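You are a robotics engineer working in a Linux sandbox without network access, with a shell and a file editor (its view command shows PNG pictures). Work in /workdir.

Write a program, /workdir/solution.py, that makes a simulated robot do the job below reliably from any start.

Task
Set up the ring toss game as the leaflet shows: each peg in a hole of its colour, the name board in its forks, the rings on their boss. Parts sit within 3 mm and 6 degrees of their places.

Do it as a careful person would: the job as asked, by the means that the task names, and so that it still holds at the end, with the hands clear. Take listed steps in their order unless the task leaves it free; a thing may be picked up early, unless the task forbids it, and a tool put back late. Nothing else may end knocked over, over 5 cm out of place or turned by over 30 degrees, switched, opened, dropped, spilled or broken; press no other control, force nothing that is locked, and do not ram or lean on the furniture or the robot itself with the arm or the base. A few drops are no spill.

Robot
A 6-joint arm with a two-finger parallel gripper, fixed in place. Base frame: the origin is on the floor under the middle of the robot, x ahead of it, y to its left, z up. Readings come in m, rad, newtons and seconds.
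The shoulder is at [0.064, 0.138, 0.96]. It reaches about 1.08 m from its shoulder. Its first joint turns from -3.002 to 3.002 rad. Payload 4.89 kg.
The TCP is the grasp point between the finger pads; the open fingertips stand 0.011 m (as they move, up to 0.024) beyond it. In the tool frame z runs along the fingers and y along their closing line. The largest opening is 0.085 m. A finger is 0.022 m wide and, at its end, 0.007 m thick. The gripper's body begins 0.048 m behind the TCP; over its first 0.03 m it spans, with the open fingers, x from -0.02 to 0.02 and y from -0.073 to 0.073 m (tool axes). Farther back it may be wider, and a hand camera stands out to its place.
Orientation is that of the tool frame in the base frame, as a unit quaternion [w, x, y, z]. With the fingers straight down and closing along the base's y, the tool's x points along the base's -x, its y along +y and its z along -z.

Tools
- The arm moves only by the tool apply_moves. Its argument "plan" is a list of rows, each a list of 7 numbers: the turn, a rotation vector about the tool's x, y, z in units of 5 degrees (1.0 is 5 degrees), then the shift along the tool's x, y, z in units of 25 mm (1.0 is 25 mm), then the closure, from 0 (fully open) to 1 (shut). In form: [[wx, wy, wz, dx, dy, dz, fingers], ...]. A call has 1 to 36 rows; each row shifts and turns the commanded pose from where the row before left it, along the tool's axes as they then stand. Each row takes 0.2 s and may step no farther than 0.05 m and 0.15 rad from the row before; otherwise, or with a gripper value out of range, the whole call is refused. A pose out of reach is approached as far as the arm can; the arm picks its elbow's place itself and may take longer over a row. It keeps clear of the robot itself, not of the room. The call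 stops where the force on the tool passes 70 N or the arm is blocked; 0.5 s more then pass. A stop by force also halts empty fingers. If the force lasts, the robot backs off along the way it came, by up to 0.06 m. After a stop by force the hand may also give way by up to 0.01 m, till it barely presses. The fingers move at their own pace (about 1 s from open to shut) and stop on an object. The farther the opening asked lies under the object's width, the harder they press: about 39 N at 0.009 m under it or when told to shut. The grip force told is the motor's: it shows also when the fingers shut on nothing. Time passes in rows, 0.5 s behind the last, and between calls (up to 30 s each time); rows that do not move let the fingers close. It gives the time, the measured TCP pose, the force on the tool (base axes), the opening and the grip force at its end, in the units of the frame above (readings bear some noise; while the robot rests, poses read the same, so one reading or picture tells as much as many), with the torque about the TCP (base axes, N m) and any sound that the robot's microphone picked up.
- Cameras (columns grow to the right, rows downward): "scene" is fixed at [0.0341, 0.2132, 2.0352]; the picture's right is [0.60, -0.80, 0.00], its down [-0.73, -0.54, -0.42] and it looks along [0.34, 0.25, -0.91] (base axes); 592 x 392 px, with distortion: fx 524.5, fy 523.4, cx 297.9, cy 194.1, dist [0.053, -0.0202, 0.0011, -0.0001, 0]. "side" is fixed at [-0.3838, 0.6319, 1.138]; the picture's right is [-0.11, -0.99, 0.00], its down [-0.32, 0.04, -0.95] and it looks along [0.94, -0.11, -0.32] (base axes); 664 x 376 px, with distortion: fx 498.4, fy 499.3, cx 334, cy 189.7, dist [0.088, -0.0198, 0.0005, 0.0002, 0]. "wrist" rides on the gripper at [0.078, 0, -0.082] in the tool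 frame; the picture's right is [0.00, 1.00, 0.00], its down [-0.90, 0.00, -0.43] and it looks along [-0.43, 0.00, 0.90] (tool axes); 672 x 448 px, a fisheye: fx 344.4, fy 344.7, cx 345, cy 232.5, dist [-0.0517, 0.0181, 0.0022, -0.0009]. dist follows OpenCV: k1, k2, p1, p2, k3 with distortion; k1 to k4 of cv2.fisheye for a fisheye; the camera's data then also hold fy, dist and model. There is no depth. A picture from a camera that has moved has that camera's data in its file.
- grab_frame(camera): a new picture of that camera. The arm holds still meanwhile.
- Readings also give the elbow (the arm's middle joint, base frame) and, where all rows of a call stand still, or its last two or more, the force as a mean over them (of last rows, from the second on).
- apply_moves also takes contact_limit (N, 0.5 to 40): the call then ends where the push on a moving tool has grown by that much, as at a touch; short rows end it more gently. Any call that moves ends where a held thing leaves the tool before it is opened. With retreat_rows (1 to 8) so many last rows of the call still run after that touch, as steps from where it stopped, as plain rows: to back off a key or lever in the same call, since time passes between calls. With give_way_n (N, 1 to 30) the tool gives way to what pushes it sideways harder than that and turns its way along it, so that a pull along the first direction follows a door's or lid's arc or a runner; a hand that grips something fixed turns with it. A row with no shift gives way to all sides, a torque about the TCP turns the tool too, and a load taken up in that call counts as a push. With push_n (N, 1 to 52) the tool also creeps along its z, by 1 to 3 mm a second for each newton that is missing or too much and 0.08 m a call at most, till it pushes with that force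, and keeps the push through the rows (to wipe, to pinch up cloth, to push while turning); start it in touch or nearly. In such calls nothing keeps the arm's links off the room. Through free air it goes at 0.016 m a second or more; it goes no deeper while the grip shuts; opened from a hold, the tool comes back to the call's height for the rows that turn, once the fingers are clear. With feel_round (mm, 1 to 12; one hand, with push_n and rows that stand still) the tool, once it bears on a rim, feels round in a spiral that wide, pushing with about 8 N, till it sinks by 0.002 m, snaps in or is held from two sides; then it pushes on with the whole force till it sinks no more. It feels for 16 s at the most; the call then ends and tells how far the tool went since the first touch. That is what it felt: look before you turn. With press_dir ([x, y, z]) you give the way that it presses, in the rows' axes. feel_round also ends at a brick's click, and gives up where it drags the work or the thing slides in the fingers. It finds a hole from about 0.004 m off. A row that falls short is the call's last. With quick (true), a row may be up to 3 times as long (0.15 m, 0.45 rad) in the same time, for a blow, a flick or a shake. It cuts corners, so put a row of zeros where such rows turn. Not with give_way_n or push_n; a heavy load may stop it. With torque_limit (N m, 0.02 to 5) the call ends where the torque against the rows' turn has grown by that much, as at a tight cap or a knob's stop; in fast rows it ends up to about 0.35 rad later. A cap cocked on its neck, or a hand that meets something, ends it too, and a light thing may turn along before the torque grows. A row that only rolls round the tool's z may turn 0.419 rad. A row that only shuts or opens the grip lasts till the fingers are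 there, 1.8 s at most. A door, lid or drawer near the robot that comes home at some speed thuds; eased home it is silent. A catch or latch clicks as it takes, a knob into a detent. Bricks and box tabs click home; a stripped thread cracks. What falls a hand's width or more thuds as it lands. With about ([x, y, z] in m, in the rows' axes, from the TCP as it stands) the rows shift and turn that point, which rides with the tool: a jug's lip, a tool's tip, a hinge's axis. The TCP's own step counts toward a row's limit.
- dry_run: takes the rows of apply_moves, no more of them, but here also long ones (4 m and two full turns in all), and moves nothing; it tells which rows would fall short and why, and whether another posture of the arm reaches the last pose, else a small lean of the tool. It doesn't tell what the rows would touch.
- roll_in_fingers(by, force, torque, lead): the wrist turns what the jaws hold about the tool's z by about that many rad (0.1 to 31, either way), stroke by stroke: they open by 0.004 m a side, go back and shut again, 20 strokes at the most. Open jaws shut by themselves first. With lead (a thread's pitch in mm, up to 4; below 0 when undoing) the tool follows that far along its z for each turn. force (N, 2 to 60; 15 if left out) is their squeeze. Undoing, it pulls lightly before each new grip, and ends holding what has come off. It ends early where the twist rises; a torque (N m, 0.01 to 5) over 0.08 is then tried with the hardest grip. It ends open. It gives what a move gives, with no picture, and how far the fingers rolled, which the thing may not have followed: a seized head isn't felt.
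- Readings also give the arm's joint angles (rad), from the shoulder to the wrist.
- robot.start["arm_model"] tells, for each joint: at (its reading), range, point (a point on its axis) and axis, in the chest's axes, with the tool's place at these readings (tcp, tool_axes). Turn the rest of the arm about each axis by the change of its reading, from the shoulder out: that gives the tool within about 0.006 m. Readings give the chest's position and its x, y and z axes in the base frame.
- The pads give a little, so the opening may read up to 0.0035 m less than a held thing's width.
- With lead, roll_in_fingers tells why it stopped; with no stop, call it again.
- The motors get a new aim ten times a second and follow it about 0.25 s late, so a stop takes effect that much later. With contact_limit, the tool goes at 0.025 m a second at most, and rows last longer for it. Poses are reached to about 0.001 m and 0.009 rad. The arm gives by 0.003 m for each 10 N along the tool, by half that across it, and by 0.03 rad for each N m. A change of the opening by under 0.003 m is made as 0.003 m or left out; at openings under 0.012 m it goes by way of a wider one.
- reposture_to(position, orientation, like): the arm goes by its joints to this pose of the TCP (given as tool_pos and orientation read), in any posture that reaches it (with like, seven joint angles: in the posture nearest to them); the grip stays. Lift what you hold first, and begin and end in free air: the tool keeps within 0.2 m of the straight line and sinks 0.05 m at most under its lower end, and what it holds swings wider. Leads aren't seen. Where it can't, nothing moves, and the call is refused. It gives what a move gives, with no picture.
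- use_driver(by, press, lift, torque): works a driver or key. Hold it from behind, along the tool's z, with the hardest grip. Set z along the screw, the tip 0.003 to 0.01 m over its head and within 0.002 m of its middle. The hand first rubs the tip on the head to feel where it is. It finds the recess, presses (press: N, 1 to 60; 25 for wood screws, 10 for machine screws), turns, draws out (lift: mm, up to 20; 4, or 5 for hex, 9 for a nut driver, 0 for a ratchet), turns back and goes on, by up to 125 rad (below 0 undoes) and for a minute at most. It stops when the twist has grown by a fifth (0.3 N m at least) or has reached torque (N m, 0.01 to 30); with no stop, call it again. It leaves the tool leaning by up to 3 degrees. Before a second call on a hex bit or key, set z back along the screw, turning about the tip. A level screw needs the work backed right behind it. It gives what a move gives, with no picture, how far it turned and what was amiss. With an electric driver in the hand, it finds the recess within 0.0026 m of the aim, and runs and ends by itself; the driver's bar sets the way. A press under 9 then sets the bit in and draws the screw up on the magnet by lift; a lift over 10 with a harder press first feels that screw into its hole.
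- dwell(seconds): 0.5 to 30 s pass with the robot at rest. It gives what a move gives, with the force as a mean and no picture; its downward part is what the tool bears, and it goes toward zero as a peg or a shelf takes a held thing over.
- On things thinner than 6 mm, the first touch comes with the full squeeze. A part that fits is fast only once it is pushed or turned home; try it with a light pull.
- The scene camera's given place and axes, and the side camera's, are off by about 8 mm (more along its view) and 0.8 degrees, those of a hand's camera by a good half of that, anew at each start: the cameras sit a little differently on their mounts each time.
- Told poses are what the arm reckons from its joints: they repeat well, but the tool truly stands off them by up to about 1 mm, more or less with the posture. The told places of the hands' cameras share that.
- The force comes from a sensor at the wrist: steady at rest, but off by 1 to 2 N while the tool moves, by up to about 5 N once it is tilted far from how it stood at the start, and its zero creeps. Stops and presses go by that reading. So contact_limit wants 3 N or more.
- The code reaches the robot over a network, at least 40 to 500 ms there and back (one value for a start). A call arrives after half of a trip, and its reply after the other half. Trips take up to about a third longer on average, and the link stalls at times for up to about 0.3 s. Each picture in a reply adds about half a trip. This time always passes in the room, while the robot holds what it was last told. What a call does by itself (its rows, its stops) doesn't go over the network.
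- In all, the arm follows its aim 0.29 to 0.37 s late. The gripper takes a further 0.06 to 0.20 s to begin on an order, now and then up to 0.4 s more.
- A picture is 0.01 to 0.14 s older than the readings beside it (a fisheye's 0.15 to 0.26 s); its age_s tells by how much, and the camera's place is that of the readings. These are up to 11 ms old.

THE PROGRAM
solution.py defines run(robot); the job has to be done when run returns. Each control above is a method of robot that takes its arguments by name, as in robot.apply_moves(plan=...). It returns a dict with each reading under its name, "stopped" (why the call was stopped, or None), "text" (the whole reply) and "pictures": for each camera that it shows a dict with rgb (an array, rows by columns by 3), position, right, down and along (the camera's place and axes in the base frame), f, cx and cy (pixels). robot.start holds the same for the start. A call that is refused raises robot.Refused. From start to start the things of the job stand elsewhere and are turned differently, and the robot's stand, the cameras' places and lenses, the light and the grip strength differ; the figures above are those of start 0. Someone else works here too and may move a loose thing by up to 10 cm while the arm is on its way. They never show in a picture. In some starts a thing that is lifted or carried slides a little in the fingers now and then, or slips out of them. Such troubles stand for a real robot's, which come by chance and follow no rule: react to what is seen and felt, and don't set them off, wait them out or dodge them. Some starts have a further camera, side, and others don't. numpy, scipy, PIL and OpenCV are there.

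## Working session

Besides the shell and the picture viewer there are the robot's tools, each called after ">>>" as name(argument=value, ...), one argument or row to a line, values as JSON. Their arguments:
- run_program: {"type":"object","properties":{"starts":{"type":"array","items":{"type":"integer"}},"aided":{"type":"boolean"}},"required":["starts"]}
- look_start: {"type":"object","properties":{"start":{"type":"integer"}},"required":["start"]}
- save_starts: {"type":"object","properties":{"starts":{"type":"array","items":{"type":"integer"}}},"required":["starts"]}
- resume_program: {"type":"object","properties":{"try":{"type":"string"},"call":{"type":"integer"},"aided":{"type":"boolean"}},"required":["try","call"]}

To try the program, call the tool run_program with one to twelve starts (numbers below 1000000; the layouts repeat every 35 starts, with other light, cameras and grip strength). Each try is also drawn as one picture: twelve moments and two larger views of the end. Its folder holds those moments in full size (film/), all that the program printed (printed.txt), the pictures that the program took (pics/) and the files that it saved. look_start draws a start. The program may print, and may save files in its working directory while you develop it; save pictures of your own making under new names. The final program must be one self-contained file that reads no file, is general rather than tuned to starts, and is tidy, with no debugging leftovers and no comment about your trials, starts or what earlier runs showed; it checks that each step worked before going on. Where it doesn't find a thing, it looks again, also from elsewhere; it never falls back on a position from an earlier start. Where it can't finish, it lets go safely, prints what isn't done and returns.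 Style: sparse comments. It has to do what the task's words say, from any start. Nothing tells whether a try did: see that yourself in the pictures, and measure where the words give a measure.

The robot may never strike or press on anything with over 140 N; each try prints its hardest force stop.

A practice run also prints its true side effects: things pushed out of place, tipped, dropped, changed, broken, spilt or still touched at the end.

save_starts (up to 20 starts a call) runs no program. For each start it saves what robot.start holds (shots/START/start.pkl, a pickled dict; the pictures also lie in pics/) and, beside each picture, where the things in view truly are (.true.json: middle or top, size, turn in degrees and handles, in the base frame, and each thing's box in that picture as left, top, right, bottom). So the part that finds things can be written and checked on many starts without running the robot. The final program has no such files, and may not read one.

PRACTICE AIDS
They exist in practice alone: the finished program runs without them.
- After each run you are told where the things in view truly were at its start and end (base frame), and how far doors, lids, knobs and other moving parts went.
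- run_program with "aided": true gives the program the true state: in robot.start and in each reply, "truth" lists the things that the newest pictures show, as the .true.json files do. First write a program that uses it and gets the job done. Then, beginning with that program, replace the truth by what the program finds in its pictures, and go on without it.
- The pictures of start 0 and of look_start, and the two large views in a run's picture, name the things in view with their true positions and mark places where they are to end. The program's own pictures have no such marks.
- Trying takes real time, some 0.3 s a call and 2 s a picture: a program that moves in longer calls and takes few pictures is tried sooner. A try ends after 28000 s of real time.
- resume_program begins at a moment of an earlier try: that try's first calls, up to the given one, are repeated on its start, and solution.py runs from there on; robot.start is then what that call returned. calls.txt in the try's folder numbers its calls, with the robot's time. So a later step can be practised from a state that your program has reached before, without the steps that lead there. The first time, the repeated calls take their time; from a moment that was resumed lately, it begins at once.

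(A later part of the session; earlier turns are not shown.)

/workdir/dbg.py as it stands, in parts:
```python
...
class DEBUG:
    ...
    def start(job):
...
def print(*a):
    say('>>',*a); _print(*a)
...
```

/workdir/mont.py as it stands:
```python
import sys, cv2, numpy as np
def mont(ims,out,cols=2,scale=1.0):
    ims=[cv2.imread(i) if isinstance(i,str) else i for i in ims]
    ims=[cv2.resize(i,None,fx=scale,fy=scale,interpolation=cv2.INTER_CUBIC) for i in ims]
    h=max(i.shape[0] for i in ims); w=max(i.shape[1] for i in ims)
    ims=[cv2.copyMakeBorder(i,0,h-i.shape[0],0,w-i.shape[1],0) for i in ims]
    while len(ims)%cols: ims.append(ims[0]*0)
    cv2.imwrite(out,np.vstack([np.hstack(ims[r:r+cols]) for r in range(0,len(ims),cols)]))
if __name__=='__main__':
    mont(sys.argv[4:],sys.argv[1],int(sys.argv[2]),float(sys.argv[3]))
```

```bash
cd /workdir && cat src/b1_model.py src/c_arm.py; cat replay.py; cat t94.py
```

```text
# ---------------------------------------------------------------- the game's parts (mm)

TENON = 14 * MM
BOARD_TOP = 24 * MM
HOLES = [(("yellow", "blue", "red")[(col - row) % 3], -110 + 75 * col, 62 - 72 * row)
         for row in range(3) for col in range(3)]
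BOSS = (118, -80)
SLOT_FLOOR = 50


def circle(radius, z=0.0, x=0.0, y=0.0, count=24):
    a = np.arange(count) * 2 * np.pi / count
    return np.c_[x + radius * np.cos(a), y + radius * np.sin(a), np.full(count, z)] * MM


def cylinder(radius, low, high, x=0, y=0, colour=None):
    return Solid((x - radius, y - radius, low), (x + radius, y + radius, high), True, colour)


def poses(points):
    return [shift(*np.array(point) * MM) for point in points]


class Shape:
    """A kind of thing: solids for collisions, coloured convex pieces for its outline, and for a part
    points along its core, half its thickness and its places on the board."""

    def __init__(self, name, solids, pieces, core=(), girth=0.0, places=(), length=0.0):
        self.name, self.solids, self.pieces = name, solids, pieces
        self.colour = pieces[0][0]
        self.core, self.girth, self.length = np.array(core, float) * MM, girth * MM, length * MM
        self.places = poses(places)
        self.skin = np.vstack([s.surface(4 * MM if len(core) else 0.05) for s in solids])

    def at(self, T):
        return [s.at(T) for s in self.solids]


def peg_shape(colour, length):
    profile = ((7.2, 14.4), (7.8, 15.4), (7.8, length - 5.5), (6.2, length - 2.3), (4.2, length - 0.3))
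    body = np.vstack([circle(*ring) for ring in profile])
    core = [(0, 0, z) for z in ((14 + length) / 2, *np.linspace(20, length - 7, 4))]
    return Shape(colour + " peg", [cylinder(8, 14, length, colour=colour), cylinder(5, 0, 14)], [(colour, body)],
                 core, 8, [(x, y, 10) for c, x, y in HOLES if c == colour], length)


def fork_shape():
    stem = Solid((-10, -11, 14), (10, 11, SLOT_FLOOR))
    prongs = [Solid((-10, y, SLOT_FLOOR - 1), (10, y + 6.5, 75)) for y in (-11, 4.5)]
    return Shape("fork", [Solid((-10, -11, 14), (10, 11, 75), colour="green"), cylinder(5, 0, 14)],
                 [("green", s.corners()) for s in [stem, *prongs]],
                 [(0, 0, z) for z in (40, 21, 30, 50, 58)], 10, [(-115, 112, 10), (45, 112, 10)], 75)


def sign_shape():
    solids = [Solid((-100, -4, 12), (100, 4, 60)), Solid((-69, -4, 0), (69, 4, 13))]
    shape = Shape("name board", solids, [("white", solids[0].corners()[1::2])],
                  [(x, 0, 60) for x in (0, -90, -45, 45, 90)], 4, [(-35, 112, 48)])
    shape.face = solids[0]
    return shape


def sign_side(side):
    """One printed side of the name board."""
    shape = Shape(SIGN.name, SIGN.solids, [("white", s.corners()[s.corners()[:, 1] * side > 0]) for s in SIGN.solids],
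                  [(x, 4 * side, z) for x in (0, -90, -45, 45, 90) for z in (20, 52)], 4)
    shape.face = Solid((-100, -24, 0), (100, 24, 4)).at(shift(z=36 * MM) @ turn(x=-side * np.pi / 2))
    return shape


def aspect(shape, T, eye):
    """What shows of a part: of the name board only what faces up is bright enough."""
    if shape is not SIGN or abs(T[2, 2]) > 0.7:
        return shape
    return SIGN_SIDES[int(carry(invert(T), eye)[1] > 0)]


def ring_shape():
    def tube(angles):
        return np.vstack([circle(29.5 + 6 * np.cos(a), 6 + 6 * np.sin(a), count=40) for a in angles])

    shape = Shape("ring", [cylinder(35, 0, 12, colour="orange")], [("orange", tube(np.linspace(-1.2, 1.2, 7)))],
                  circle(29.5, 6, count=10) / MM, 6, [(*BOSS, z) for z in (24, 36, 48)])
    shape.skin = tube(np.arange(8) * np.pi / 4)
    return shape


def slab_shape(name, colour, slab, *others):
    return Shape(name, [slab, *others], [(colour, slab.corners())])


PEGS = {colour: peg_shape(colour, length) for colour, length in (("blue", 94), ("yellow", 79), ("red", 64))}
FORK, SIGN, RING = fork_shape(), sign_shape(), ring_shape()
SIGN_SIDES = [sign_side(-1), sign_side(1)]
STEPS = [FORK, SIGN, *PEGS.values(), RING]

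BOARD = Shape("board",
              [Solid((-160, -135, 0), (160, 135, 24)), cylinder(21, 24, 60, *BOSS), cylinder(15, 60, 68, *BOSS),
               *[cylinder(21, 23, 24, x, y, colour) for colour, x, y in HOLES]],
              [(colour, circle(21, 24, x, y, 40)) for colour, x, y in HOLES])
RACK = slab_shape("rack", "brown", Solid((-80, -80, 0), (80, 80, 22)))
RACK_HOLES = poses(itertools.product((-50, 0, 50), (-50, 0, 50), [8]))
TRAY = slab_shape("tray", "brown", Solid((-123, -113, 0), (123, 110, 8)),
                  *[cylinder(13, 8, 22, x) for x in (-50, 50)],
                  *[Solid((x - 9, y, 8), (x + 9, y + 7, 18)) for x in (-45, 45) for y in (63, 80)])
CLIPS = shift(0, 75 * MM, 8 * MM)
LEAFLET = slab_shape("leaflet", "white", Solid((-210, 0, -1), (210, 297, 0), colour="white").at(turn(x=np.pi / 3)),
                     Solid((-210, 0, 0), (210, 180, 1)))
BEHIND_BOARD = shift(y=183 * MM)
TABLE = Solid((-900, -500, -60), (900, 700, 0))


# ---------------------------------------------------------------- the hand (tool frame)

HEADROOM = 0.115
LENS = np.array([0.078, 0.0, -0.082])
PAD_MIDDLE = 5 * MM
HAND_BODY = [Solid((-20, -42, -90), (20, 42, -48)), cylinder(42, -190, -62), Solid((35, -22, -125), (104, 22, -66))]


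def finger_reach(opening):
    """How far the fingertips stand beyond the TCP."""
    return np.sqrt(0.057 ** 2 - (opening / 2 - 0.005) ** 2) - 0.0325


def finger_solids(opening):
    """Tip, pad and the three links behind them, for both fingers."""
    h, tip = opening / 2 / MM, finger_reach(opening) / MM
    joint, knuckle = np.array([0, h + 25.7, tip - 51]), np.array([0, min(55.5 + 0.3 * h, 62.5), -63 - 0.57 * h])
    link = joint - knuckle
    along = shift(*knuckle * MM) @ turn(x=np.arctan2(-link[1], link[2]))
    one = [Solid((-11, h, tip - 10), (11, h + 7.5, tip)), Solid((-11, h, tip - 38), (11, h + 11.5, tip - 10)),
           Solid((-18, h, -50), (18, h + 34, tip - 38)), Solid((-14, -12, 0), (14, 7, np.linalg.norm(link))).at(along),
           Solid((-14, 30, -95), (14, knuckle[1] + 7, knuckle[2]))]
    return [solid.at(turn(z=a)) for solid in one for a in (0, np.pi)]


@functools.cache
def hand_skin(opening):
    solids = finger_solids(opening) + HAND_BODY
    steps = [4, 4, 6, 6] + [10] * 6 + [12] * 3
    return np.vstack([solid.surface(step * MM) for solid, step in zip(solids, steps)])


# ---------------------------------------------------------------- arm

class Trouble(Exception):
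    pass


def sideways(tools):
    """Whether one finger is under the other. The wrist is then flipped, as it would else hang under the hand."""
    return np.abs(tools[..., 2, 1]) > 0.98


class Kinematics:
    def __init__(self, start):
        model = start["arm_model"]
        self.joints = [i for i, axis in enumerate(model["axis"]) if np.any(axis)]
        chest = frame(start["chest position"], np.array(start["chest axes"]).T)
        self.rest = np.array(model["at"])[self.joints]
        self.range = np.array(model["range"])[self.joints]
        self.points = carry(chest, np.array(model["point"])[self.joints])
        self.axes = unit(np.array(model["axis"])[self.joints] @ chest[:3, :3].T)
        self.tool = chest @ frame(model["tcp"], np.array(model["tool_axes"]).T)

    def forward(self, q):
        T, points, axes = np.eye(4), [], []
        for point, axis, angle in zip(self.points, self.axes, q - self.rest):
            points.append(carry(T, point))
            axes.append(T[:3, :3] @ axis)
            T = T @ shift(*point) @ turn(*axis * angle) @ shift(*-point)
        return T @ self.tool, np.array(points), np.array(axes)

    def solve(self, goal, slack=0.0):
        """Joint angles for a tool pose, or None."""
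        q, flip = self.rest.copy(), -1 if sideways(goal) else 1
        q[3:5] -= (flip < 0) * np.array([0.5, 2 * q[4]])
        here, there = self.tool[:2, 3] - self.points[0, :2], goal[:2, 3] - self.points[0, :2]
        q[0] += np.angle(complex(*there) / complex(*here))
        T = self.forward(q)[0]
        M = T[:3, :3].T @ goal[:3, :3]
        q[5] += np.arctan2(M[1, 0] - M[0, 1], M[0, 0] + M[1, 1])
        for _ in range(25):
            T, points, axes = self.forward(q)
            error = np.r_[goal[:3, 3] - T[:3, 3], rotvec(goal @ invert(T))]
            if np.linalg.norm(error) < 2e-4:
                q[5] = wrap(q[5])
                margin = np.minimum(q - self.range[:, 0], self.range[:, 1] - q) + slack
                fine = margin.min() > 0.16 and margin[2] > 0.3 and flip * np.sin(q[4]) + slack > 0.35
                return q if fine else None
            J = np.vstack([np.cross(axes, T[:3, 3] - points).T, axes.T])
            step = np.linalg.solve(J.T @ J + 1e-4 * np.eye(6), J.T @ error)
            q += step * min(1.0, 0.5 / np.abs(step).max())
        return None

    def spheres(self, q):
        """Centres of the spheres that cover the forearm and the wrist."""
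        T, p, axes = self.forward(q)
        hub = carry(T, [0, 0, -0.242])
        knee = hub + axes[4] * ((p[3] - hub) @ axes[4])
        t = np.linspace(0, 1, 5)[:, None]
        links = [(p[2], p[3]), (p[3], knee), (knee, hub), (hub, p[5])]
        return np.vstack([a + t * (b - a) for a, b in links])


class Arm:
    FULL_OPENING = 0.0855

    def __init__(self, robot):
        self.robot = robot
        self.reading = robot.start
        self.model = Kinematics(robot.start)
        self.closure = float(np.clip(1 - self.width / self.FULL_OPENING, 0, 1))
        self.aim = self.pose
        self.settled = 1

    @property
    def pose(self):
        w, x, y, z = self.reading["orientation"]
        return frame(self.reading["tool_pos"], Rotation.from_quat([x, y, z, w]).as_matrix())

    @property
    def width(self):
        return self.reading["gripper_width"]

    @property
    def load(self):
        return -self.reading.get("mean force", self.reading["wrist_force"])[2]

    def send(self, rows, **options):
        self.reading = self.robot.apply_moves(plan=[[float(v) for v in row] for row in rows], **options)
        return self.reading["stopped"]

    def resync(self):
        self.aim, self.settled = self.pose, 1

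    def follow(self, path, step=0.04, **options):
        """Goes through the poses in straight lines; tells why it was stopped, if it was."""
        rows, T = [], self.aim
        for goal in path:
            for pose in between(T, goal, step, min(0.13, 6 * step)):
                move, T = invert(T) @ pose, pose
                rows.append([*np.degrees(rotvec(move)) / 5, *move[:3, 3] / 0.025, self.closure])
        rows += [[0] * 6 + [self.closure]] * 2
        for first in range(0, len(rows), 36):
            stopped = self.send(rows[first:first + 36], **options)
            if stopped:
                self.resync()
                return stopped
        # Rows count from the commanded pose, which is never told; it is the mean of where the tool ends up.
        error = invert(T) @ self.pose
        if distance(T, self.pose) > 2.5 * MM or np.linalg.norm(rotvec(error)) > 0.025:
            self.resync()
        else:
            self.settled += 1
            gain = max(1 / self.settled, 0.15)
            self.aim = T @ shift(*gain * error[:3, 3]) @ turn(*gain * rotvec(error))
        return None

    def swing(self, start, goal, bow=0.0):
        """Close poses on a line, bowed towards the robot, that turn the hand the way its joints allow."""
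        a, b = self.model.solve(start, slack=0.2), self.model.solve(goal, slack=0.2)
        if a is None:
            a = np.array(self.reading["joint angles"])[self.model.joints]
        if b is None:
            return []
        count = int(max(np.linalg.norm(b[3:] - a[3:]) / 0.13, (distance(start, goal) + 2 * bow) / 0.025)) + 1
        path = [start]
        for t in np.arange(1, count) / count:
            point = start[:3, 3] + t * (goal[:3, 3] - start[:3, 3])
            point += bow * np.sin(np.pi * t) * unit((self.model.points[0] - point) * (1, 1, 0))
            path.append(frame(point, self.model.forward(a + t * (b - a))[0][:3, :3]))
        return path + [goal]

    def reposture(self, goal):
        """Goes to the pose by its joints, in short steps, none of which ends with the wrist straight."""
        like = np.array(self.reading["joint angles"], float)
        steps = np.linspace(like[self.model.joints], self.model.solve(goal, slack=0.2), 11)[1:]
        for q in steps[np.abs(steps[:, 4]) > 0.12]:
            like[self.model.joints], T = q, self.model.forward(q)[0]
            orientation = np.roll(Rotation.from_matrix(T[:3, :3]).as_quat(), 1)
            self.reading = self.robot.reposture_to(position=T[:3, 3].tolist(), orientation=orientation.tolist(),
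                                                   like=like.tolist())
            self.resync()

    def grip(self, opening):
        closure = float(np.clip(1 - opening / self.FULL_OPENING, 0, 1))
        if abs(closure - self.closure) > 0.01:
            self.closure = closure
            self.send([[0] * 6 + [closure]])

    def pressing(self, force):
        return {"push_n": force, "press_dir": (-self.pose[2, :3]).tolist()}

    def feel_round(self):
        self.send([[0] * 6 + [self.closure]] * 3, feel_round=6, **self.pressing(9))
        self.resync()


from rp import *
import json, pm
def load_pic(f):
    p=json.load(open(f[:-3]+'json')); p['rgb']=cv2.imread(f)[...,::-1].copy(); return p
CAM=frame((0.078,0,-0.082),np.c_[(0,1,0),(-0.902,0,-0.431),(-0.431,0,0.902)])
class Tape:
    def __init__(s,run):
        s.P=pm.pics(run); s.mount=np.eye(4); s.tint=1.0; s.calls=sorted(s.P)
    def view(s,c,width=0.03):
        p=load_pic(s.P[c][0]); v=View(p,s.mount,(),s.tint); v.tool=v.told@invert(CAM)
        v.hand=[x.at(v.tool) for x in finger_solids(width)]; return v
    def calibrate(s):
        v=s.view(s.calls[0],0.085); _,board=search_board(v,np.arange(0.66,0.8,0.02),(0.35,0.57),0.33); sg=[]
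        for c in s.calls[1:7]:
            v=s.view(c,0.085); sc,r=search_board(v,board[2,3]+np.arange(-0.07,0.08,0.02)*0.3,board[:2,3],0.33)
            if sc>2.5:
                r=fit([v],BOARD,r,FREE,(),(10,5,2),0.01); sg.append(Edges(v,BOARD,r,2)); board=shift(*r[:3,3])@turn(z=heading(r))
        s.mount,board,err=calibrate(sg,board); s.world=World(board); s.tint=paper_tint([e.view for e in sg],board@BEHIND_BOARD); return err
    def survey(s):
        w=s.world
        for k,x in enumerate((0.3,-0.28)):
            w.update([s.view(c,0.085) for c in s.calls[7+4*k:11+4*k]],carry(w.board,(x,0.04,0.03)),0.2)
from replay import *
import tr,pickle
t=Tape('046_start1119'); print(t.calibrate(),t.tint); t.survey(); w=t.world
def fx(): print({k.name:(np.round((invert(w.board)@v)[:2,3]*1000),round(np.degrees(heading(invert(w.board)@v)),1),k in w.located) for k,v in w.fixtures.items() if k is not BOARD})
fx(); R=PEGS['red']; print([bf(w,p.pose) for p in w.of(R)])
peg=[p for p in w.of(R) if lean(p.pose)>1][0]
w.parts=[Thing(s,w.board@P) for s in STEPS[:4] for P in s.places]+[Thing(R,w.board@P) for P in R.places[:2]]+w.of(RING)+[peg]
pl=Planner(Kinematics(tr.start(1119%35)),w)
for a in (317,325,333,382):
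    cs=[c for c in t.calls if c>=a][:4]
    vs=[t.view(c,0.032) for c in cs]
    w.update(vs,peg.middle,0.02); fx(); print(cs,bf(w,peg.pose),peg in w.parts)
    if a==317:
        im=[]
        for v in vs:
            i=np.ascontiguousarray(v.rgb[...,::-1]).astype(np.uint8)
            for s in (LEAFLET,RACK):
                for p in v.project(carry(w.fixtures[s],np.vstack([x.surface(0.01) for x in s.solids[:1]]))): cv2.circle(i,tuple(np.rint(p).astype(int).tolist()),1,(255,0,255),-1)
            im.append(i)
        sheet(im,4,0.7)
        pickle.dump(({k.name:v for k,v in w.fixtures.items()},[(p.shape.name,p.pose) for p in w.parts]),open('w1119.pkl','wb'))
    r=pl.pick(peg); print(r and (r[0].cost,r[1].cost))
```

```bash
cd /workdir && cat src/b5_world.py; ls runs/047_start1130 | head; cat runs/047_start1130/printed.txt | uniq -c | head -20; cat runs/047_start1132/printed.txt | uniq -c | head
```

```text
# ---------------------------------------------------------------- what is where

class Thing:
    def __init__(self, shape, pose):
        self.shape, self.pose = shape, pose

    @property
    def middle(self):
        return carry(self.pose, self.shape.solids[0].centre[:3, 3])


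class World:
    def __init__(self, board):
        self.fixtures = {BOARD: board, LEAFLET: board @ BEHIND_BOARD}
        self.located = set()
        self.parts = []
        self.last_seen = board[:3, 3]

    @property
    def board(self):
        return self.fixtures[BOARD]

    @property
    def table(self):
        return self.board[2, 3]

    def solids(self, *skip):
        things = [part for part in self.parts if part not in skip]
        things += [Thing(shape, pose) for shape, pose in self.fixtures.items() if shape not in skip]
        return [TABLE.at(self.board)] + [solid for thing in things for solid in thing.shape.at(thing.pose)]

    def sits_at(self, part, place):
        error = invert(self.board @ place) @ part.pose
        turned = part.shape in (FORK, SIGN) and abs(wrap(heading(error), np.pi)) > 0.12
        return np.hypot(*error[:2, 3]) < 5 * MM and abs(error[2, 3]) < 3.5 * MM and lean(error) < 0.1 and not turned

    def placed(self, part):
        return any(self.sits_at(part, place) for place in part.shape.places)

    def of(self, shape):
        return [part for part in self.parts if part.shape is shape]

    def missing(self):
        return sum(len(shape.places) for shape in STEPS) - len(self.parts)

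    def on_board(self, part):
        return (np.abs(carry(invert(self.board), part.middle))[:2] < BOARD.solids[0].half[:2]).all()

    def vacancies(self, shape):
        return [self.board @ place for place in shape.places
                if not any(self.sits_at(part, place) for part in self.of(shape))]

    def due(self, shape):
        """The vacant places that can be filled now."""
        if shape is SIGN and self.vacancies(FORK):
            return []
        return self.vacancies(shape)[:1 if shape is RING else None]

    def blockers(self, shape, T, room=2 * MM):
        """The loose parts that are in the way of a part of this shape at this pose."""
        skin, loose = carry(T, shape.skin), [part for part in self.parts if not self.placed(part)]
        return [part for part in loose if gaps(skin, part.shape.at(part.pose)).min() < room]

    def settled(self, shape, T, others):
        """The pose raised or lowered a little onto what is under it; None where it floats or sinks in."""
        skin = carry(T, shape.skin)
        body = skin[shape.skin[:, 2] > TENON - MM] if shape.length else skin
        if 0.01 < abs(T[2, 2]) < np.cos(0.1):
            return T if gaps(body, others).min() > -4 * MM and gaps(skin, others).min() < 4 * MM else None
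        for points in (body, skin) if lean(T) < 0.1 else (skin,):
            down = np.tile(-UP, (len(points), 1))
            drops = np.min([solid.entry(points + 6 * MM * UP, down) for solid in others], 0) - 6 * MM
            drop = drops[drops > -5 * MM].min(initial=1)
            if abs(drop) < 5 * MM and np.mean(drops < -5 * MM) < 0.2:
                return lift(T, -drop)
        return None

    def move_board(self, pose):
        motion = pose @ invert(self.board)
        for part in [part for part in self.parts if self.placed(part)]:
            part.pose = motion @ part.pose
        self.fixtures[BOARD] = pose

    def track_board(self, views, closely):
        """Follows the board; tells whether it had been moved."""
        others = self.solids(BOARD) + BOARD.at(self.board)[1:3]
        expected, backed = agreement(views, BOARD, self.board, others, 2.5)
        moved, T = backed.sum() < 0.3 * expected.sum(), self.board
        if expected.sum() < 100 or not (moved or closely):
            return False
        if moved:
            score, T = max((search_board(v, [self.table], T[:2, 3], 0.35) for v in views), key=lambda found: found[0])
            if score < 1.5:
                return False
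            T, others = fit(views, BOARD, T, SLIDING, (), (12, 6), 0.01), ()
        T = fit(views, BOARD, T, SLIDING, others, (4, 2), 30)
        if quality(views, BOARD, T, others) < 0.4:
            return False
        self.move_board(T)
        return moved

    def track_fixture(self, shape, views, spot):
        others, face = self.solids(shape)[1:], shape.solids[0]

        def rating(T):
            expected, backed = agreement(views, shape, T, others, 2.5)
            yes, no = painted_share(views, carry(T, face.border(7 * MM)), shape.colour, others)
            return min((backed.sum() + 20) / (expected.sum() + 50), (yes + 2) / (yes + no + 4)), expected.sum()

        guess = self.fixtures.get(shape, shift(*spot[:2], self.table) @ turn(z=heading(self.board)))
        views = [v for v in views if face.at(guess).gap(v.eye[None])[0] < 0.4]
        if not views or face.at(guess).gap(spot[None])[0] > 0.2:
            return
        before, evidence = rating(guess) if shape in self.located else (0, np.inf)
        if before > 0.45 or evidence < 200:
            return
        T = hunt(views, face, shape.colour, guess, (0.13, 0.13, 0, 0, 0, 0.35))
        T = fit(views, shape, T, SLIDING, others, (8, 4, 2))
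        after, evidence = rating(T)
        if after > max(0.5, before + 0.15) and evidence > 200:
            self.fixtures[shape] = T
            self.located.add(shape)

    def fitted(self, views, shape, guess, others):
        """The pose near the guess that the views back, or None."""
        views = views_of(views, carry(guess, shape.core[0]))
        if len(views) < 2:
            return None
        if shape is SIGN:
            T = best_sign(views, guess, self.table, others)
            expected = distance(T, guess) < 0.06 and lean(T) < 0.8
            least = 0.36 if print_share(views, T, others) > 0.12 else 0.42 if expected else np.inf
            return T if sign_contrast(views, T) > least and backed_by(views, SIGN, T, others) else None
        T = best_variant(views, shape, guess, others)
        return self.settled(shape, T, others) if backed_by(views, shape, T, others) else None

    def find(self, views, shape, spot):
        others, found = self.solids(), []
        if shape is SIGN:
            rough = [self.fixtures[base] @ place for base, place in ((BOARD, SIGN.places[0]), (TRAY, CLIPS))
                     if base in self.fixtures] + [shift(*spot) @ turn(z=heading(self.board))]
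        else:
            rough = itertools.islice(guesses(views, shape, np.r_[spot[:2], self.table], others), 6)
            rough = itertools.chain(rough, self.due(RING) if shape is RING else ())
        for guess in rough:
            T = self.fitted(views, shape, guess, others)
            if T is not None:
                found.append((sign_contrast(views, T) if shape is SIGN else quality(views, shape, T, others), T))
                if found[-1][0] > 0.75:
                    break
        if found:
            return max(found, key=lambda entry: entry[0])[1]
        for hole in self.vacancies(shape) if shape in PEGS.values() else ():
            centre = hole[:3, 3] + TENON * UP
            near = views_of(views, centre)
            if len(near) > 1 and (T := across_disc(near, shape, centre, others)) is not None:
                return T
        return None

    def refit(self, views, part):
        others = self.solids(part)
        expected, backed = (values.sum() for values in agreement(views, part.shape, part.pose, others))
        before = backed / (expected + 10)
        # A fork that stands on its prongs has much the same outline as one in its hole.
        bare_fork = part.shape is FORK and not any(map(self.placed, self.of(SIGN)))
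        if self.placed(part) and before > 0.55 and not bare_fork:
            return
        T = self.fitted(views, part.shape, part.pose, others)
        if T is None:
            post_in_sight = part.shape.length and len(views_of(views, part.middle)) > 1
            if self.placed(part):
                lost = post_in_sight and part.shape is not FORK and expected > 20 and before < 0.1
            else:
                lost = post_in_sight and expected > 60 and before < 0.25
            if lost or expected > 200 and before < 0.2:
                self.forget(part)
        elif not self.placed(part) or bare_fork and T[2, 2] < 0:
            part.pose = T
        elif quality(views, part.shape, T, others) > before + 0.25:
            part.pose = T

    def gone(self, views, part):
        """Whether the part's colour is missing; glare may bleach a placed part, which then keeps its outline."""
        core, others = aspect(part.shape, part.pose, part.middle + UP).core, self.solids(part)
        yes, no = painted_share(views, carry(part.pose, core), part.shape.colour, others)
        missing = no > yes and no >= 3 and len(views) > 1
        return missing and not (self.placed(part) and quality(views, part.shape, part.pose, others) > 0.18)

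    def forget(self, part):
        self.parts.remove(part)
        self.last_seen = part.middle

    def update(self, views, spot, radius):
        """Brings what lies round the spot in line with the views."""
        self.track_board(views, np.linalg.norm((spot - self.board[:3, 3])[:2]) < 0.12)
        for shape in (RACK, TRAY, LEAFLET):
            self.track_fixture(shape, views, spot)
        for part in list(self.parts):
            if self.gone(views_of(views, part.middle), part):
                self.forget(part)
        for shape in STEPS:
            while len(self.of(shape)) < len(shape.places) and (T := self.find(views, shape, spot)) is not None:
                self.parts.append(Thing(shape, T))
        for part in list(self.parts):
            if np.linalg.norm((part.middle - spot)[:2]) < radius:
                self.refit(views, part)


def views_of(views, point):
    return [v for v in views if np.linalg.norm(v.eye - point) < 0.45 and v.sees(point[None])[0]]


calls.txt
film
film.png
pics
printed.txt
solution.py
     32 Trying again: there is no room to grip a red peg.
      1 Not done: red peg.
      1 The game is set up.
```

```bash
cd /workdir && export OMP_NUM_THREADS=1 && cat pm.py && ls runs/047_start1130/pics | grep -E '^(29|30|31|32|33|34)' | grep png | tr '\n' ' '; ls runs/047_start1130/film; python pm.py 047_start1130 298 330 4 0.7
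```

```text
import sys,glob,json,cv2,numpy as np
from mont import mont
def pics(run):
    d=glob.glob('runs/'+run)[0]
    calls=[l.split() for l in open(d+'/calls.txt')]
    g=[(int(c[0]),float(c[1])) for c in calls if c[3]=='grab_frame']
    p=sorted(glob.glob(d+'/pics/*_wrist.png'),key=lambda f:int(f.split('/')[-1].split('_')[0]))
    p=p[len(p)-len(g):]
    return {c:(f,t) for (c,t),f in zip(g,p)}
if __name__=='__main__':
    P=pics(sys.argv[1]); a,b=int(sys.argv[2]),int(sys.argv[3]); ims=[]
    for c,(f,t) in P.items():
        if a<=c<=b:
            im=cv2.imread(f); cv2.putText(im,'%d t%d'%(c,t),(5,25),0,0.8,(255,255,255),2); ims.append(im); print(c,f,json.load(open(f[:-3]+'json'))['position'])
    mont(ims,'v/a.png',int(sys.argv[4]),float(sys.argv[5]))
290_wrist.png 293_wrist.png 295_wrist.png 298_wrist.png 301_wrist.png 305_wrist.png 307_wrist.png 315_wrist.png 317_wrist.png 319_wrist.png 321_wrist.png 323_wrist.png 326_wrist.png 330_wrist.png 333_wrist.png 340_wrist.png 342_wrist.png 344_wrist.png 346_wrist.png 349_wrist.png 00_0s.png
01_83s.png
02_152s.png
03_221s.png
04_354s.png
05_550s.png
06_846s.png
07_1101s.png
08_1420s.png
09_1715s.png
10_2169s.png
11_2622s.png
299 runs/047_start1130/pics/342_wrist.png [0.238, 0.6455, 0.9343]
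301 runs/047_start1130/pics/344_wrist.png [0.1183, 0.7247, 0.8808]
303 runs/047_start1130/pics/346_wrist.png [0.2375, 0.8028, 0.934]
305 runs/047_start1130/pics/349_wrist.png [0.3368, 0.6833, 0.9462]
308 runs/047_start1130/pics/352_wrist.png [0.3378, 0.6827, 0.8482]
312 runs/047_start1130/pics/356_wrist.png [0.3366, 0.6821, 0.893]
315 runs/047_start1130/pics/359_wrist.png [0.434, 0.5002, 0.936]
326 runs/047_start1130/pics/371_wrist.png [0.423, 0.5606, 1.0043]
328 runs/047_start1130/pics/373_wrist.png [0.2484, 0.4577, 1.0045]
330 runs/047_start1130/pics/375_wrist.png [0.2467, 0.6595, 1.0046]
```

View /workdir/v/a.png

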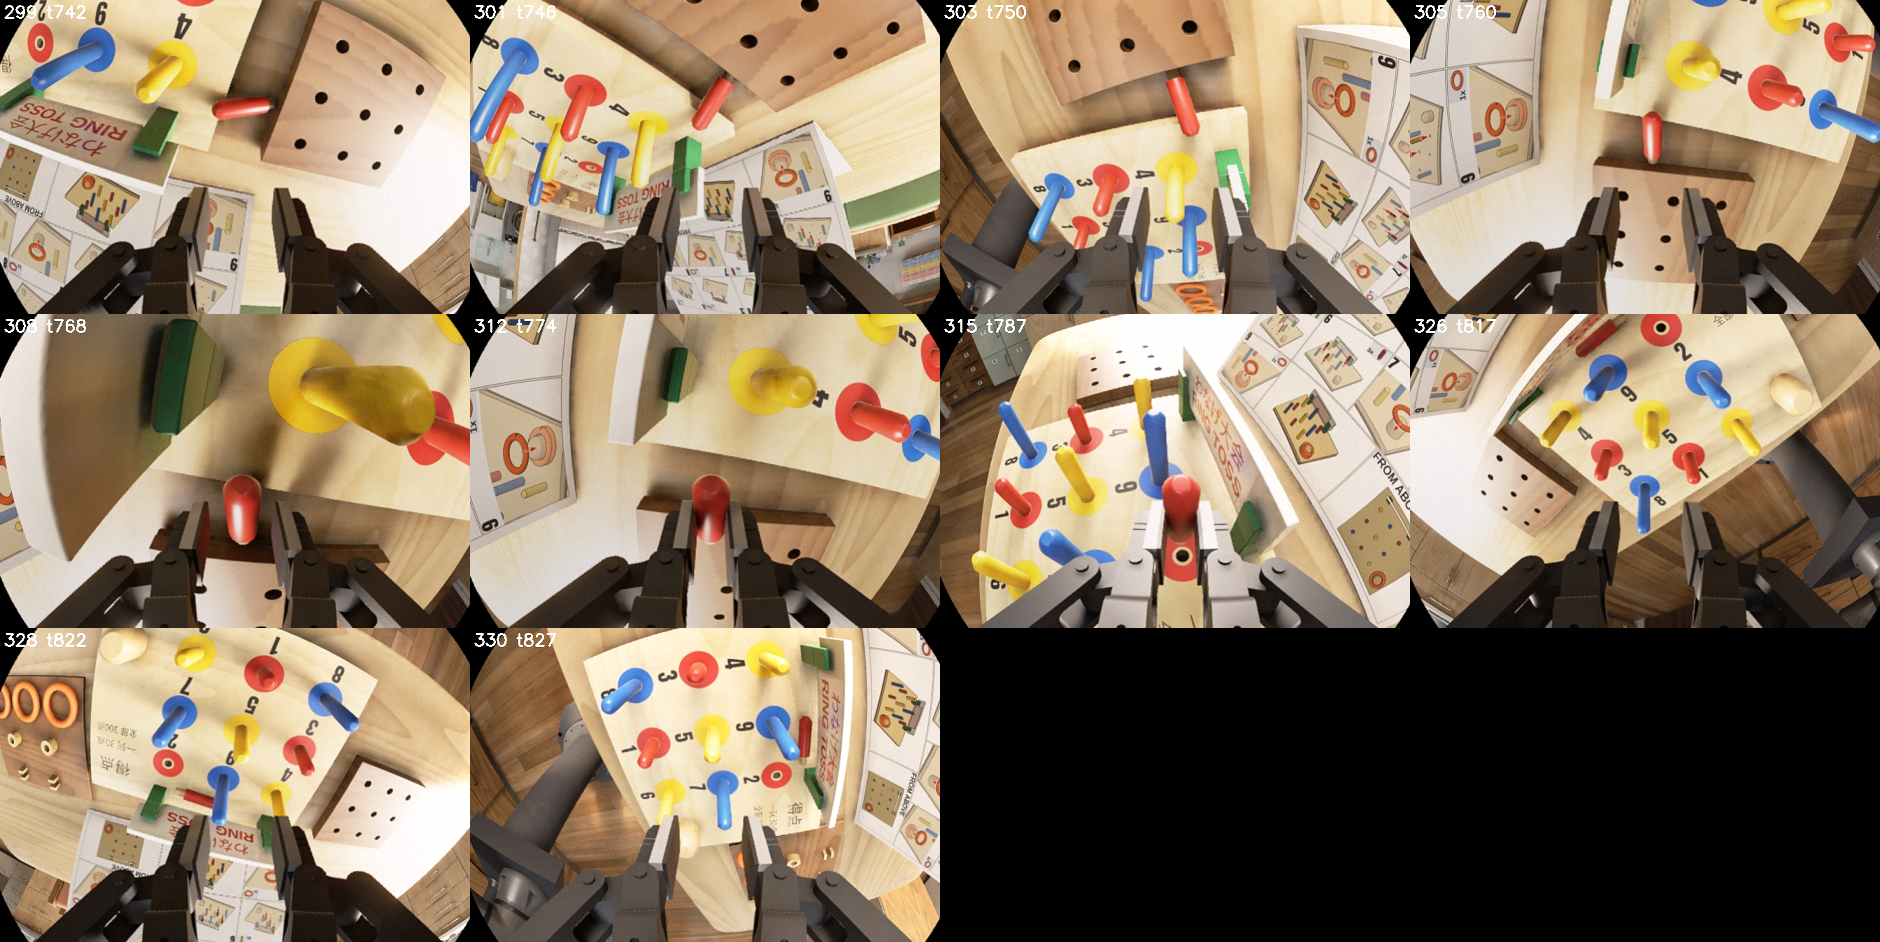

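```bash
cd /workdir && cat > solution.py <<'EOF'
def run(robot):
    print(robot.start["text"][:900])
    for c in ("wrist", "scene"):
        robot.grab_frame(camera=c)
    try:
        robot.grab_frame(camera="side")
    except Exception as e:
        print(e)
EOF
```

```text
(no output)
```

>>> resume_program(
  try="047_start1130",
  call=320,
)

```text
start 1130: the program ran to its end; ended at 798 s after 3 calls; force stops 0; side effects: toss red0 is still touched; picture: runs/048_start1130/film.png
truly, at the start (base frame, m): ring toss board middle [0.339, 0.539, 0.754], turned -49.0 degrees; yellow peg middle [0.219, 0.75, 0.768], turned -45.0 degrees; blue peg middle [0.254, 0.785, 0.775], turned -45.0 degrees; red peg middle [0.28, 0.728, 0.74], turned -132.0 degrees; red peg middle [0.188, 0.908, 0.752], turned -59.0 degrees; yellow peg middle [0.184, 0.785, 0.768], turned -45.0 degrees; blue peg middle [0.219, 0.82, 0.775], turned -45.0 degrees; blue peg middle [0.184, 0.856, 0.775], turned -45.0 degrees; red peg middle [0.21, 0.659, 0.742], turned -142.0 degrees; yellow peg middle [0.148, 0.82, 0.768], turned -45.0 degrees; green fork post middle [0.563, 0.439, 0.765], turned -29.0 degrees; green fork post middle [0.65, 0.34, 0.766], turned -45.0 degrees; name board middle [0.668, 0.428, 0.758], turned -45.0 degrees; orange ring middle [0.505, 0.382, 0.734], turned -45.0 degrees; orange ring middle [0.564, 0.323, 0.734], turned -45.0 degrees; orange ring middle [0.622, 0.265, 0.734], turned -45.0 degrees
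truly, at the end (base frame, m): ring toss board middle [0.338, 0.539, 0.754], turned -49.0 degrees; yellow peg middle [0.308, 0.559, 0.77], turned -66.0 degrees; blue peg middle [0.357, 0.502, 0.777], turned -84.0 degrees; red peg middle [0.411, 0.55, 0.768], turned 12.0 degrees; red peg middle [0.258, 0.615, 0.762], turned -64.0 degrees; yellow peg middle [0.302, 0.455, 0.77], turned -84.0 degrees; blue peg middle [0.204, 0.568, 0.777], turned -69.0 degrees; blue peg middle [0.362, 0.606, 0.777], turned -71.0 degrees; red peg middle [0.253, 0.511, 0.762], turned -41.0 degrees; yellow peg middle [0.312, 0.663, 0.77], turned -77.0 degrees; green fork post middle [0.452, 0.579, 0.767], turned -49.0 degrees; green fork post middle [0.347, 0.7, 0.767], turned -49.0 degrees; name board middle [0.4, 0.639, 0.798], turned -49.0 degrees; orange ring middle [0.505, 0.382, 0.734], turned -45.0 degrees; orange ring middle [0.564, 0.323, 0.734], turned -45.0 degrees; orange ring middle [0.622, 0.265, 0.734], turned -45.0 degrees
time_s: 796.6
tool_pos: [0.4192, 0.5323, 0.7797]
orientation: [-0.425, 0.459, 0.733, 0.266]
wrist_force: [2.1, 1.7, -3.8]
wrist_torque: [0.27, 0.21, 0.17]
gripper_width: 0.0156
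finger_force: 42.3
joint angles: [0.412, 0.766, 0.0, 1.965, 2.663, 0.52, 1.492]
elbow: [0.3269, 0.125, 1.2661]
joints allow a turn about the tool's z of: [1.571, -4.538]
chest position: [-0.0002, 0.0, 0.9598]
chest axes: [[1.0, 0.0, 0.0], [0.0, 1.0, 0.0], [0.0, 0.0, 1.0]]
stopped in row 3: the force on the tool changed by as much as was asked; the commanded pose now lies on the row's line, as far along as the tool got
```

```bash
cd /workdir && cp good_047.py solution.py && ls runs/048_start1130/pics | tail; python - <<'EOF'
import cv2,glob
from mont import mont
f=sorted(glob.glob('runs/048_start1130/pics/*.png'),key=lambda f:int(f.split('/')[-1].split('_')[0]))[-3:]
print(f)
ims=[cv2.resize(cv2.imread(x),(672,448)) for x in f]
mont(ims,'v/a.png',3,1.0)
EOF
```

```text
366_wrist.json
366_wrist.png
367_scene.json
367_scene.png
368_side.json
368_side.png
['runs/048_start1130/pics/366_wrist.png', 'runs/048_start1130/pics/367_scene.png', 'runs/048_start1130/pics/368_side.png']
```

View /workdir/v/a.png

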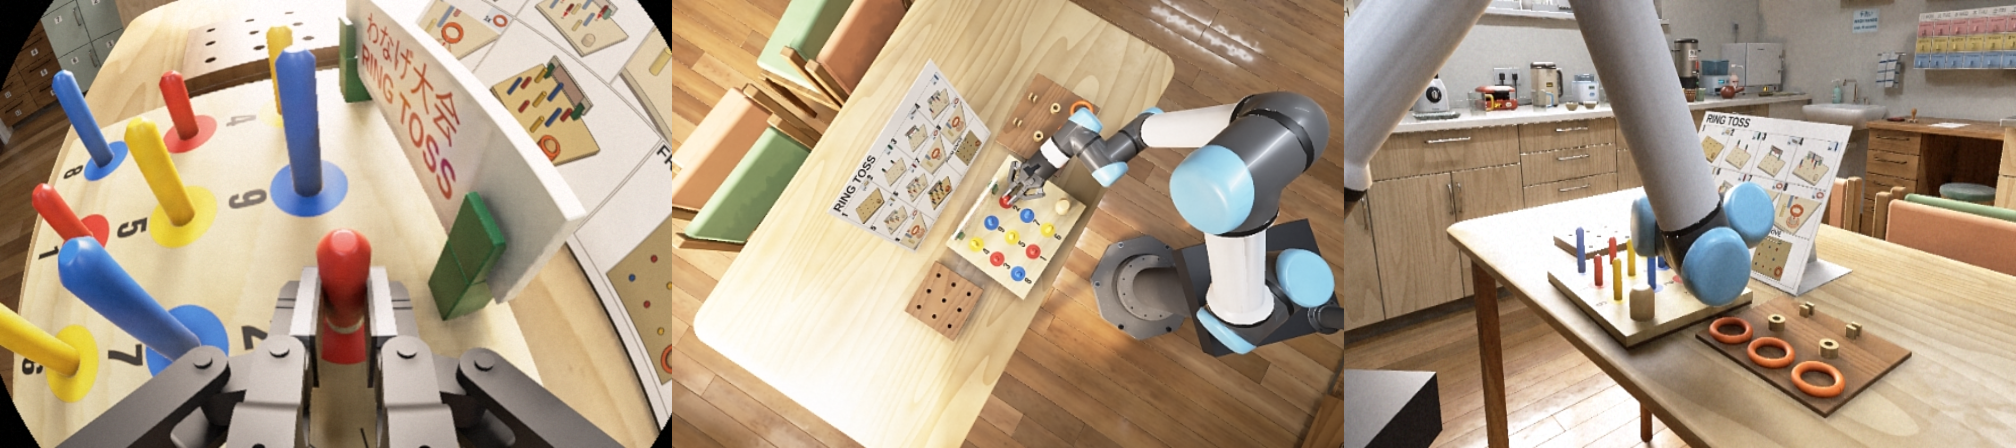

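```bash
cd /workdir && cat > probe.py <<'EOF'
def run(robot):
    print(robot.start["text"][:230].replace("\n", " | "))
    robot.grab_frame(camera="wrist")
EOF
cp probe.py solution.py
```

```text
(no output)
```

>>> resume_program(
  try="047_start1130",
  call=322,
)

```text
start 1130: the program ran to its end; ended at 801 s after 1 calls; force stops 0; side effects: none; picture: runs/049_start1130/film.png
truly, at the start (base frame, m): ring toss board middle [0.339, 0.539, 0.754], turned -49.0 degrees; yellow peg middle [0.219, 0.75, 0.768], turned -45.0 degrees; blue peg middle [0.254, 0.785, 0.775], turned -45.0 degrees; red peg middle [0.28, 0.728, 0.74], turned -132.0 degrees; red peg middle [0.188, 0.908, 0.752], turned -59.0 degrees; yellow peg middle [0.184, 0.785, 0.768], turned -45.0 degrees; blue peg middle [0.219, 0.82, 0.775], turned -45.0 degrees; blue peg middle [0.184, 0.856, 0.775], turned -45.0 degrees; red peg middle [0.21, 0.659, 0.742], turned -142.0 degrees; yellow peg middle [0.148, 0.82, 0.768], turned -45.0 degrees; green fork post middle [0.563, 0.439, 0.765], turned -29.0 degrees; green fork post middle [0.65, 0.34, 0.766], turned -45.0 degrees; name board middle [0.668, 0.428, 0.758], turned -45.0 degrees; orange ring middle [0.505, 0.382, 0.734], turned -45.0 degrees; orange ring middle [0.564, 0.323, 0.734], turned -45.0 degrees; orange ring middle [0.622, 0.265, 0.734], turned -45.0 degrees
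truly, at the end (base frame, m): ring toss board middle [0.338, 0.539, 0.754], turned -49.0 degrees; yellow peg middle [0.308, 0.559, 0.77], turned -66.0 degrees; blue peg middle [0.357, 0.502, 0.777], turned -84.0 degrees; red peg middle [0.406, 0.61, 0.752], turned 37.0 degrees; red peg middle [0.258, 0.615, 0.762], turned -64.0 degrees; yellow peg middle [0.302, 0.455, 0.77], turned -84.0 degrees; blue peg middle [0.204, 0.567, 0.777], turned -69.0 degrees; blue peg middle [0.362, 0.606, 0.777], turned -71.0 degrees; red peg middle [0.253, 0.511, 0.762], turned -41.0 degrees; yellow peg middle [0.312, 0.662, 0.77], turned -77.0 degrees; green fork post middle [0.452, 0.578, 0.767], turned -49.0 degrees; green fork post middle [0.347, 0.699, 0.767], turned -49.0 degrees; name board middle [0.4, 0.639, 0.798], turned -49.0 degrees; orange ring middle [0.505, 0.382, 0.734], turned -45.0 degrees; orange ring middle [0.564, 0.323, 0.734], turned -45.0 degrees; orange ring middle [0.622, 0.265, 0.734], turned -45.0 degrees
time_s: 800.4 | tool_pos: [0.4183, 0.5326, 0.8096] | orientation: [-0.426, 0.459, 0.733, 0.266] | wrist_force: [1.2, 2.2, -4.2] | mean force: [1.11, 2.29, -3.92] | wrist_torque: [0.3, 0.24, 0.18] | gripper_width: 0.0324 | finger_force: 0.1 | join
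```

>>> resume_program(
  try="047_start1130",
  call=321,
)

```text
start 1130: the program ran to its end; ended at 799 s after 1 calls; force stops 0; side effects: none; picture: runs/050_start1130/film.png
truly, at the start (base frame, m): ring toss board middle [0.339, 0.539, 0.754], turned -49.0 degrees; yellow peg middle [0.219, 0.75, 0.768], turned -45.0 degrees; blue peg middle [0.254, 0.785, 0.775], turned -45.0 degrees; red peg middle [0.28, 0.728, 0.74], turned -132.0 degrees; red peg middle [0.188, 0.908, 0.752], turned -59.0 degrees; yellow peg middle [0.184, 0.785, 0.768], turned -45.0 degrees; blue peg middle [0.219, 0.82, 0.775], turned -45.0 degrees; blue peg middle [0.184, 0.856, 0.775], turned -45.0 degrees; red peg middle [0.21, 0.659, 0.742], turned -142.0 degrees; yellow peg middle [0.148, 0.82, 0.768], turned -45.0 degrees; green fork post middle [0.563, 0.439, 0.765], turned -29.0 degrees; green fork post middle [0.65, 0.34, 0.766], turned -45.0 degrees; name board middle [0.668, 0.428, 0.758], turned -45.0 degrees; orange ring middle [0.505, 0.382, 0.734], turned -45.0 degrees; orange ring middle [0.564, 0.323, 0.734], turned -45.0 degrees; orange ring middle [0.622, 0.265, 0.734], turned -45.0 degrees
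truly, at the end (base frame, m): ring toss board middle [0.338, 0.539, 0.754], turned -49.0 degrees; yellow peg middle [0.308, 0.559, 0.77], turned -66.0 degrees; blue peg middle [0.357, 0.502, 0.777], turned -84.0 degrees; red peg middle [0.406, 0.61, 0.752], turned 37.0 degrees; red peg middle [0.258, 0.615, 0.762], turned -64.0 degrees; yellow peg middle [0.302, 0.455, 0.77], turned -84.0 degrees; blue peg middle [0.204, 0.567, 0.777], turned -69.0 degrees; blue peg middle [0.362, 0.606, 0.777], turned -71.0 degrees; red peg middle [0.253, 0.511, 0.762], turned -41.0 degrees; yellow peg middle [0.312, 0.662, 0.77], turned -77.0 degrees; green fork post middle [0.452, 0.578, 0.767], turned -49.0 degrees; green fork post middle [0.347, 0.699, 0.767], turned -49.0 degrees; name board middle [0.4, 0.639, 0.798], turned -49.0 degrees; orange ring middle [0.505, 0.382, 0.734], turned -45.0 degrees; orange ring middle [0.564, 0.323, 0.734], turned -45.0 degrees; orange ring middle [0.622, 0.265, 0.734], turned -45.0 degrees
time_s: 798.1 | tool_pos: [0.4182, 0.5326, 0.7797] | orientation: [-0.426, 0.459, 0.733, 0.266] | wrist_force: [1.5, 2.5, -3.6] | mean force: [1.5, 2.3, -3.61] | wrist_torque: [0.21, 0.24, 0.25] | gripper_width: 0.0324 | finger_force: 0.1 | joint
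```

```bash
cd /workdir && cp good_047.py solution.py && export OMP_NUM_THREADS=1 && sed -n '/^def in_hand/,/^$/p' src/b4_find.py src/b3_fit.py; grep -n "^def \|^class " src/b3_fit.py src/b4_find.py src/b2_view.py; cat rp.py; cat build.sh final.sh
```

```text
def in_hand(view, shape, tool, held, others):
    """The part's pose in the tool frame, after it may have slid down or swung between the pads."""
    alike = [s.corners() for s in others if s.colour == shape.colour and view.sees(s.centre[None, :3, 3])[0]]
    patch, lit = view.map("patch", shape.colour), ramp(view.map("hsv")[..., 2], 0.15, 0.3)
    votes = (patch * (1 - silhouette(view, alike)) - (1 - patch) * lit) * (shape is not SIGN)
    view = view.seen_from(tool)
    aside = shift(y=np.clip((fit([view], shape, held, (1,), (), (5, 3)) - held)[1, 3], -MM, MM))

src/b3_fit.py:3:def outline(view, shape, T, spacing):
src/b3_fit.py:32:def edge_strength(view, colour, line):
src/b3_fit.py:41:class Edges:
src/b3_fit.py:75:def nudge(T, pivot, motion):
src/b3_fit.py:81:def solve(residuals, count, scale, damping, rounds=6):
src/b3_fit.py:92:def fit(views, shape, T, free=FREE, others=(), reaches=(6, 3, 2), stiffness=1.0):
src/b3_fit.py:110:def agreement(views, shape, T, others=(), tolerance=1.2):
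src/b3_fit.py:117:def quality(views, shape, T, others=(), tolerance=1.2):
src/b3_fit.py:124:def search_board(view, heights, around, span):
src/b3_fit.py:148:def calibrate(sightings, board):
src/b3_fit.py:163:def paper_tint(views, leaflet):
src/b4_find.py:3:def border_contrast(views, face, colour, poses):
src/b4_find.py:18:def hunt(views, face, colour, guess, spread, count=2000):
src/b4_find.py:35:def print_share(views, T, others):
src/b4_find.py:48:def sign_contrast(views, T):
src/b4_find.py:52:def best_sign(views, guess, table, others):
src/b4_find.py:72:def solidity(views, shape, points, others):
src/b4_find.py:86:def seeds(views, shape, spot, others):
src/b4_find.py:105:def attitudes(shape):
src/b4_find.py:112:def guesses(views, shape, spot, others):
src/b4_find.py:130:def tenon_evidence(views, shape, T, others):
src/b4_find.py:146:def slot_evidence(views, T, others):
src/b4_find.py:159:def merit(views, shape, T, others):
src/b4_find.py:169:def flipped(shape, T):
src/b4_find.py:173:def squared(shape, T):
src/b4_find.py:188:def refine(views, shape, T, others):
src/b4_find.py:194:def best_variant(views, shape, T, others):
src/b4_find.py:208:def across_disc(views, shape, centre, others):
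src/b4_find.py:229:def painted_share(views, points, colour, others):
src/b4_find.py:239:def backed_by(views, shape, T, others):
src/b4_find.py:246:def silhouette(view, pieces):
src/b4_find.py:253:def in_hand(view, shape, tool, held, others):
src/b2_view.py:3:def ramp(x, a, b):
src/b2_view.py:18:class View:
import pickle,glob,sys
from core import *
import core, tr
core.say=lambda *a:None
SH={s.name:s for s in STEPS+[BOARD,RACK,TRAY,LEAFLET]}
def load(run):
    d=sorted(glob.glob('runs/'+run+'*'))[0]
    return pickle.load(open(d+'/log.pkl','rb')), int(d.split('start')[1])
def world(e):
    w=World(e['fix']['board']); w.fixtures={SH[k]:v for k,v in e['fix'].items()}; w.located={SH[k] for k in e['loc']}
    w.parts=[Thing(SH[n],T) for n,T in e['parts']]; return w
def view(e):
    p=dict(e['pic']); p['rgb']=cv2.imdecode(p['rgb'],1)
    return View(p,e['mount'],[s.at(e['tool']) for s in finger_solids(e['width'])])
def planner(e,s):
    return Planner(Kinematics(tr.start(s%35)),world(e))
def bf(w,T):
    E=invert(w.board)@T; return 'xyz %s axis %s'%(np.round(E[:3,3]*1000,1),np.round(E[:3,2],2))
def sheet(ims,n=3,k=1.0,out='v/a.png'):
    ims=[cv2.resize(np.clip(i,0,255).astype(np.uint8),None,fx=k,fy=k,interpolation=cv2.INTER_AREA) for i in ims]
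    while len(ims)%n: ims.append(ims[0]*0)
    cv2.imwrite(out,np.vstack([np.hstack(ims[i:i+n]) for i in range(0,len(ims),n)]))
def show(L,idx,n=3,k=0.66):
    ims=[]
    for i in idx:
        im=np.ascontiguousarray(view(L[i]).rgb[...,::-1]).astype(np.uint8); cv2.putText(im,'%d t%d'%(i,L[i]['t']),(5,25),0,0.8,(255,255,255),2); ims.append(im)
    sheet(ims,n,k)
def changes(L,name,a=0,b=None):
    last=set()
    for i,e in list(enumerate(L))[a:b]:
        if not e['fix']: continue
        B=invert(e['fix']['board']); t={(tuple(np.rint(carry(B,x['centre'])*1000).astype(int).tolist()),x['tilt']) for x in e['truth'] or [] if name in x['name']}
        new=[x for x in t if not any(np.abs(np.subtract(x[0],y[0])).max()<3 and abs(x[1]-y[1])<3 for y in last)]
        if new: print(i,int(e['t']),name,new)
        last=t
cat src/a_geom.py src/b*.py src/c*.py src/d*.py src/e*.py > core.py; cat core.py dbg.py > solution.py
sh build.sh; grep -v '^ *say(\|^ *DEBUG\.' core.py > final.py; cp final.py solution.py
```

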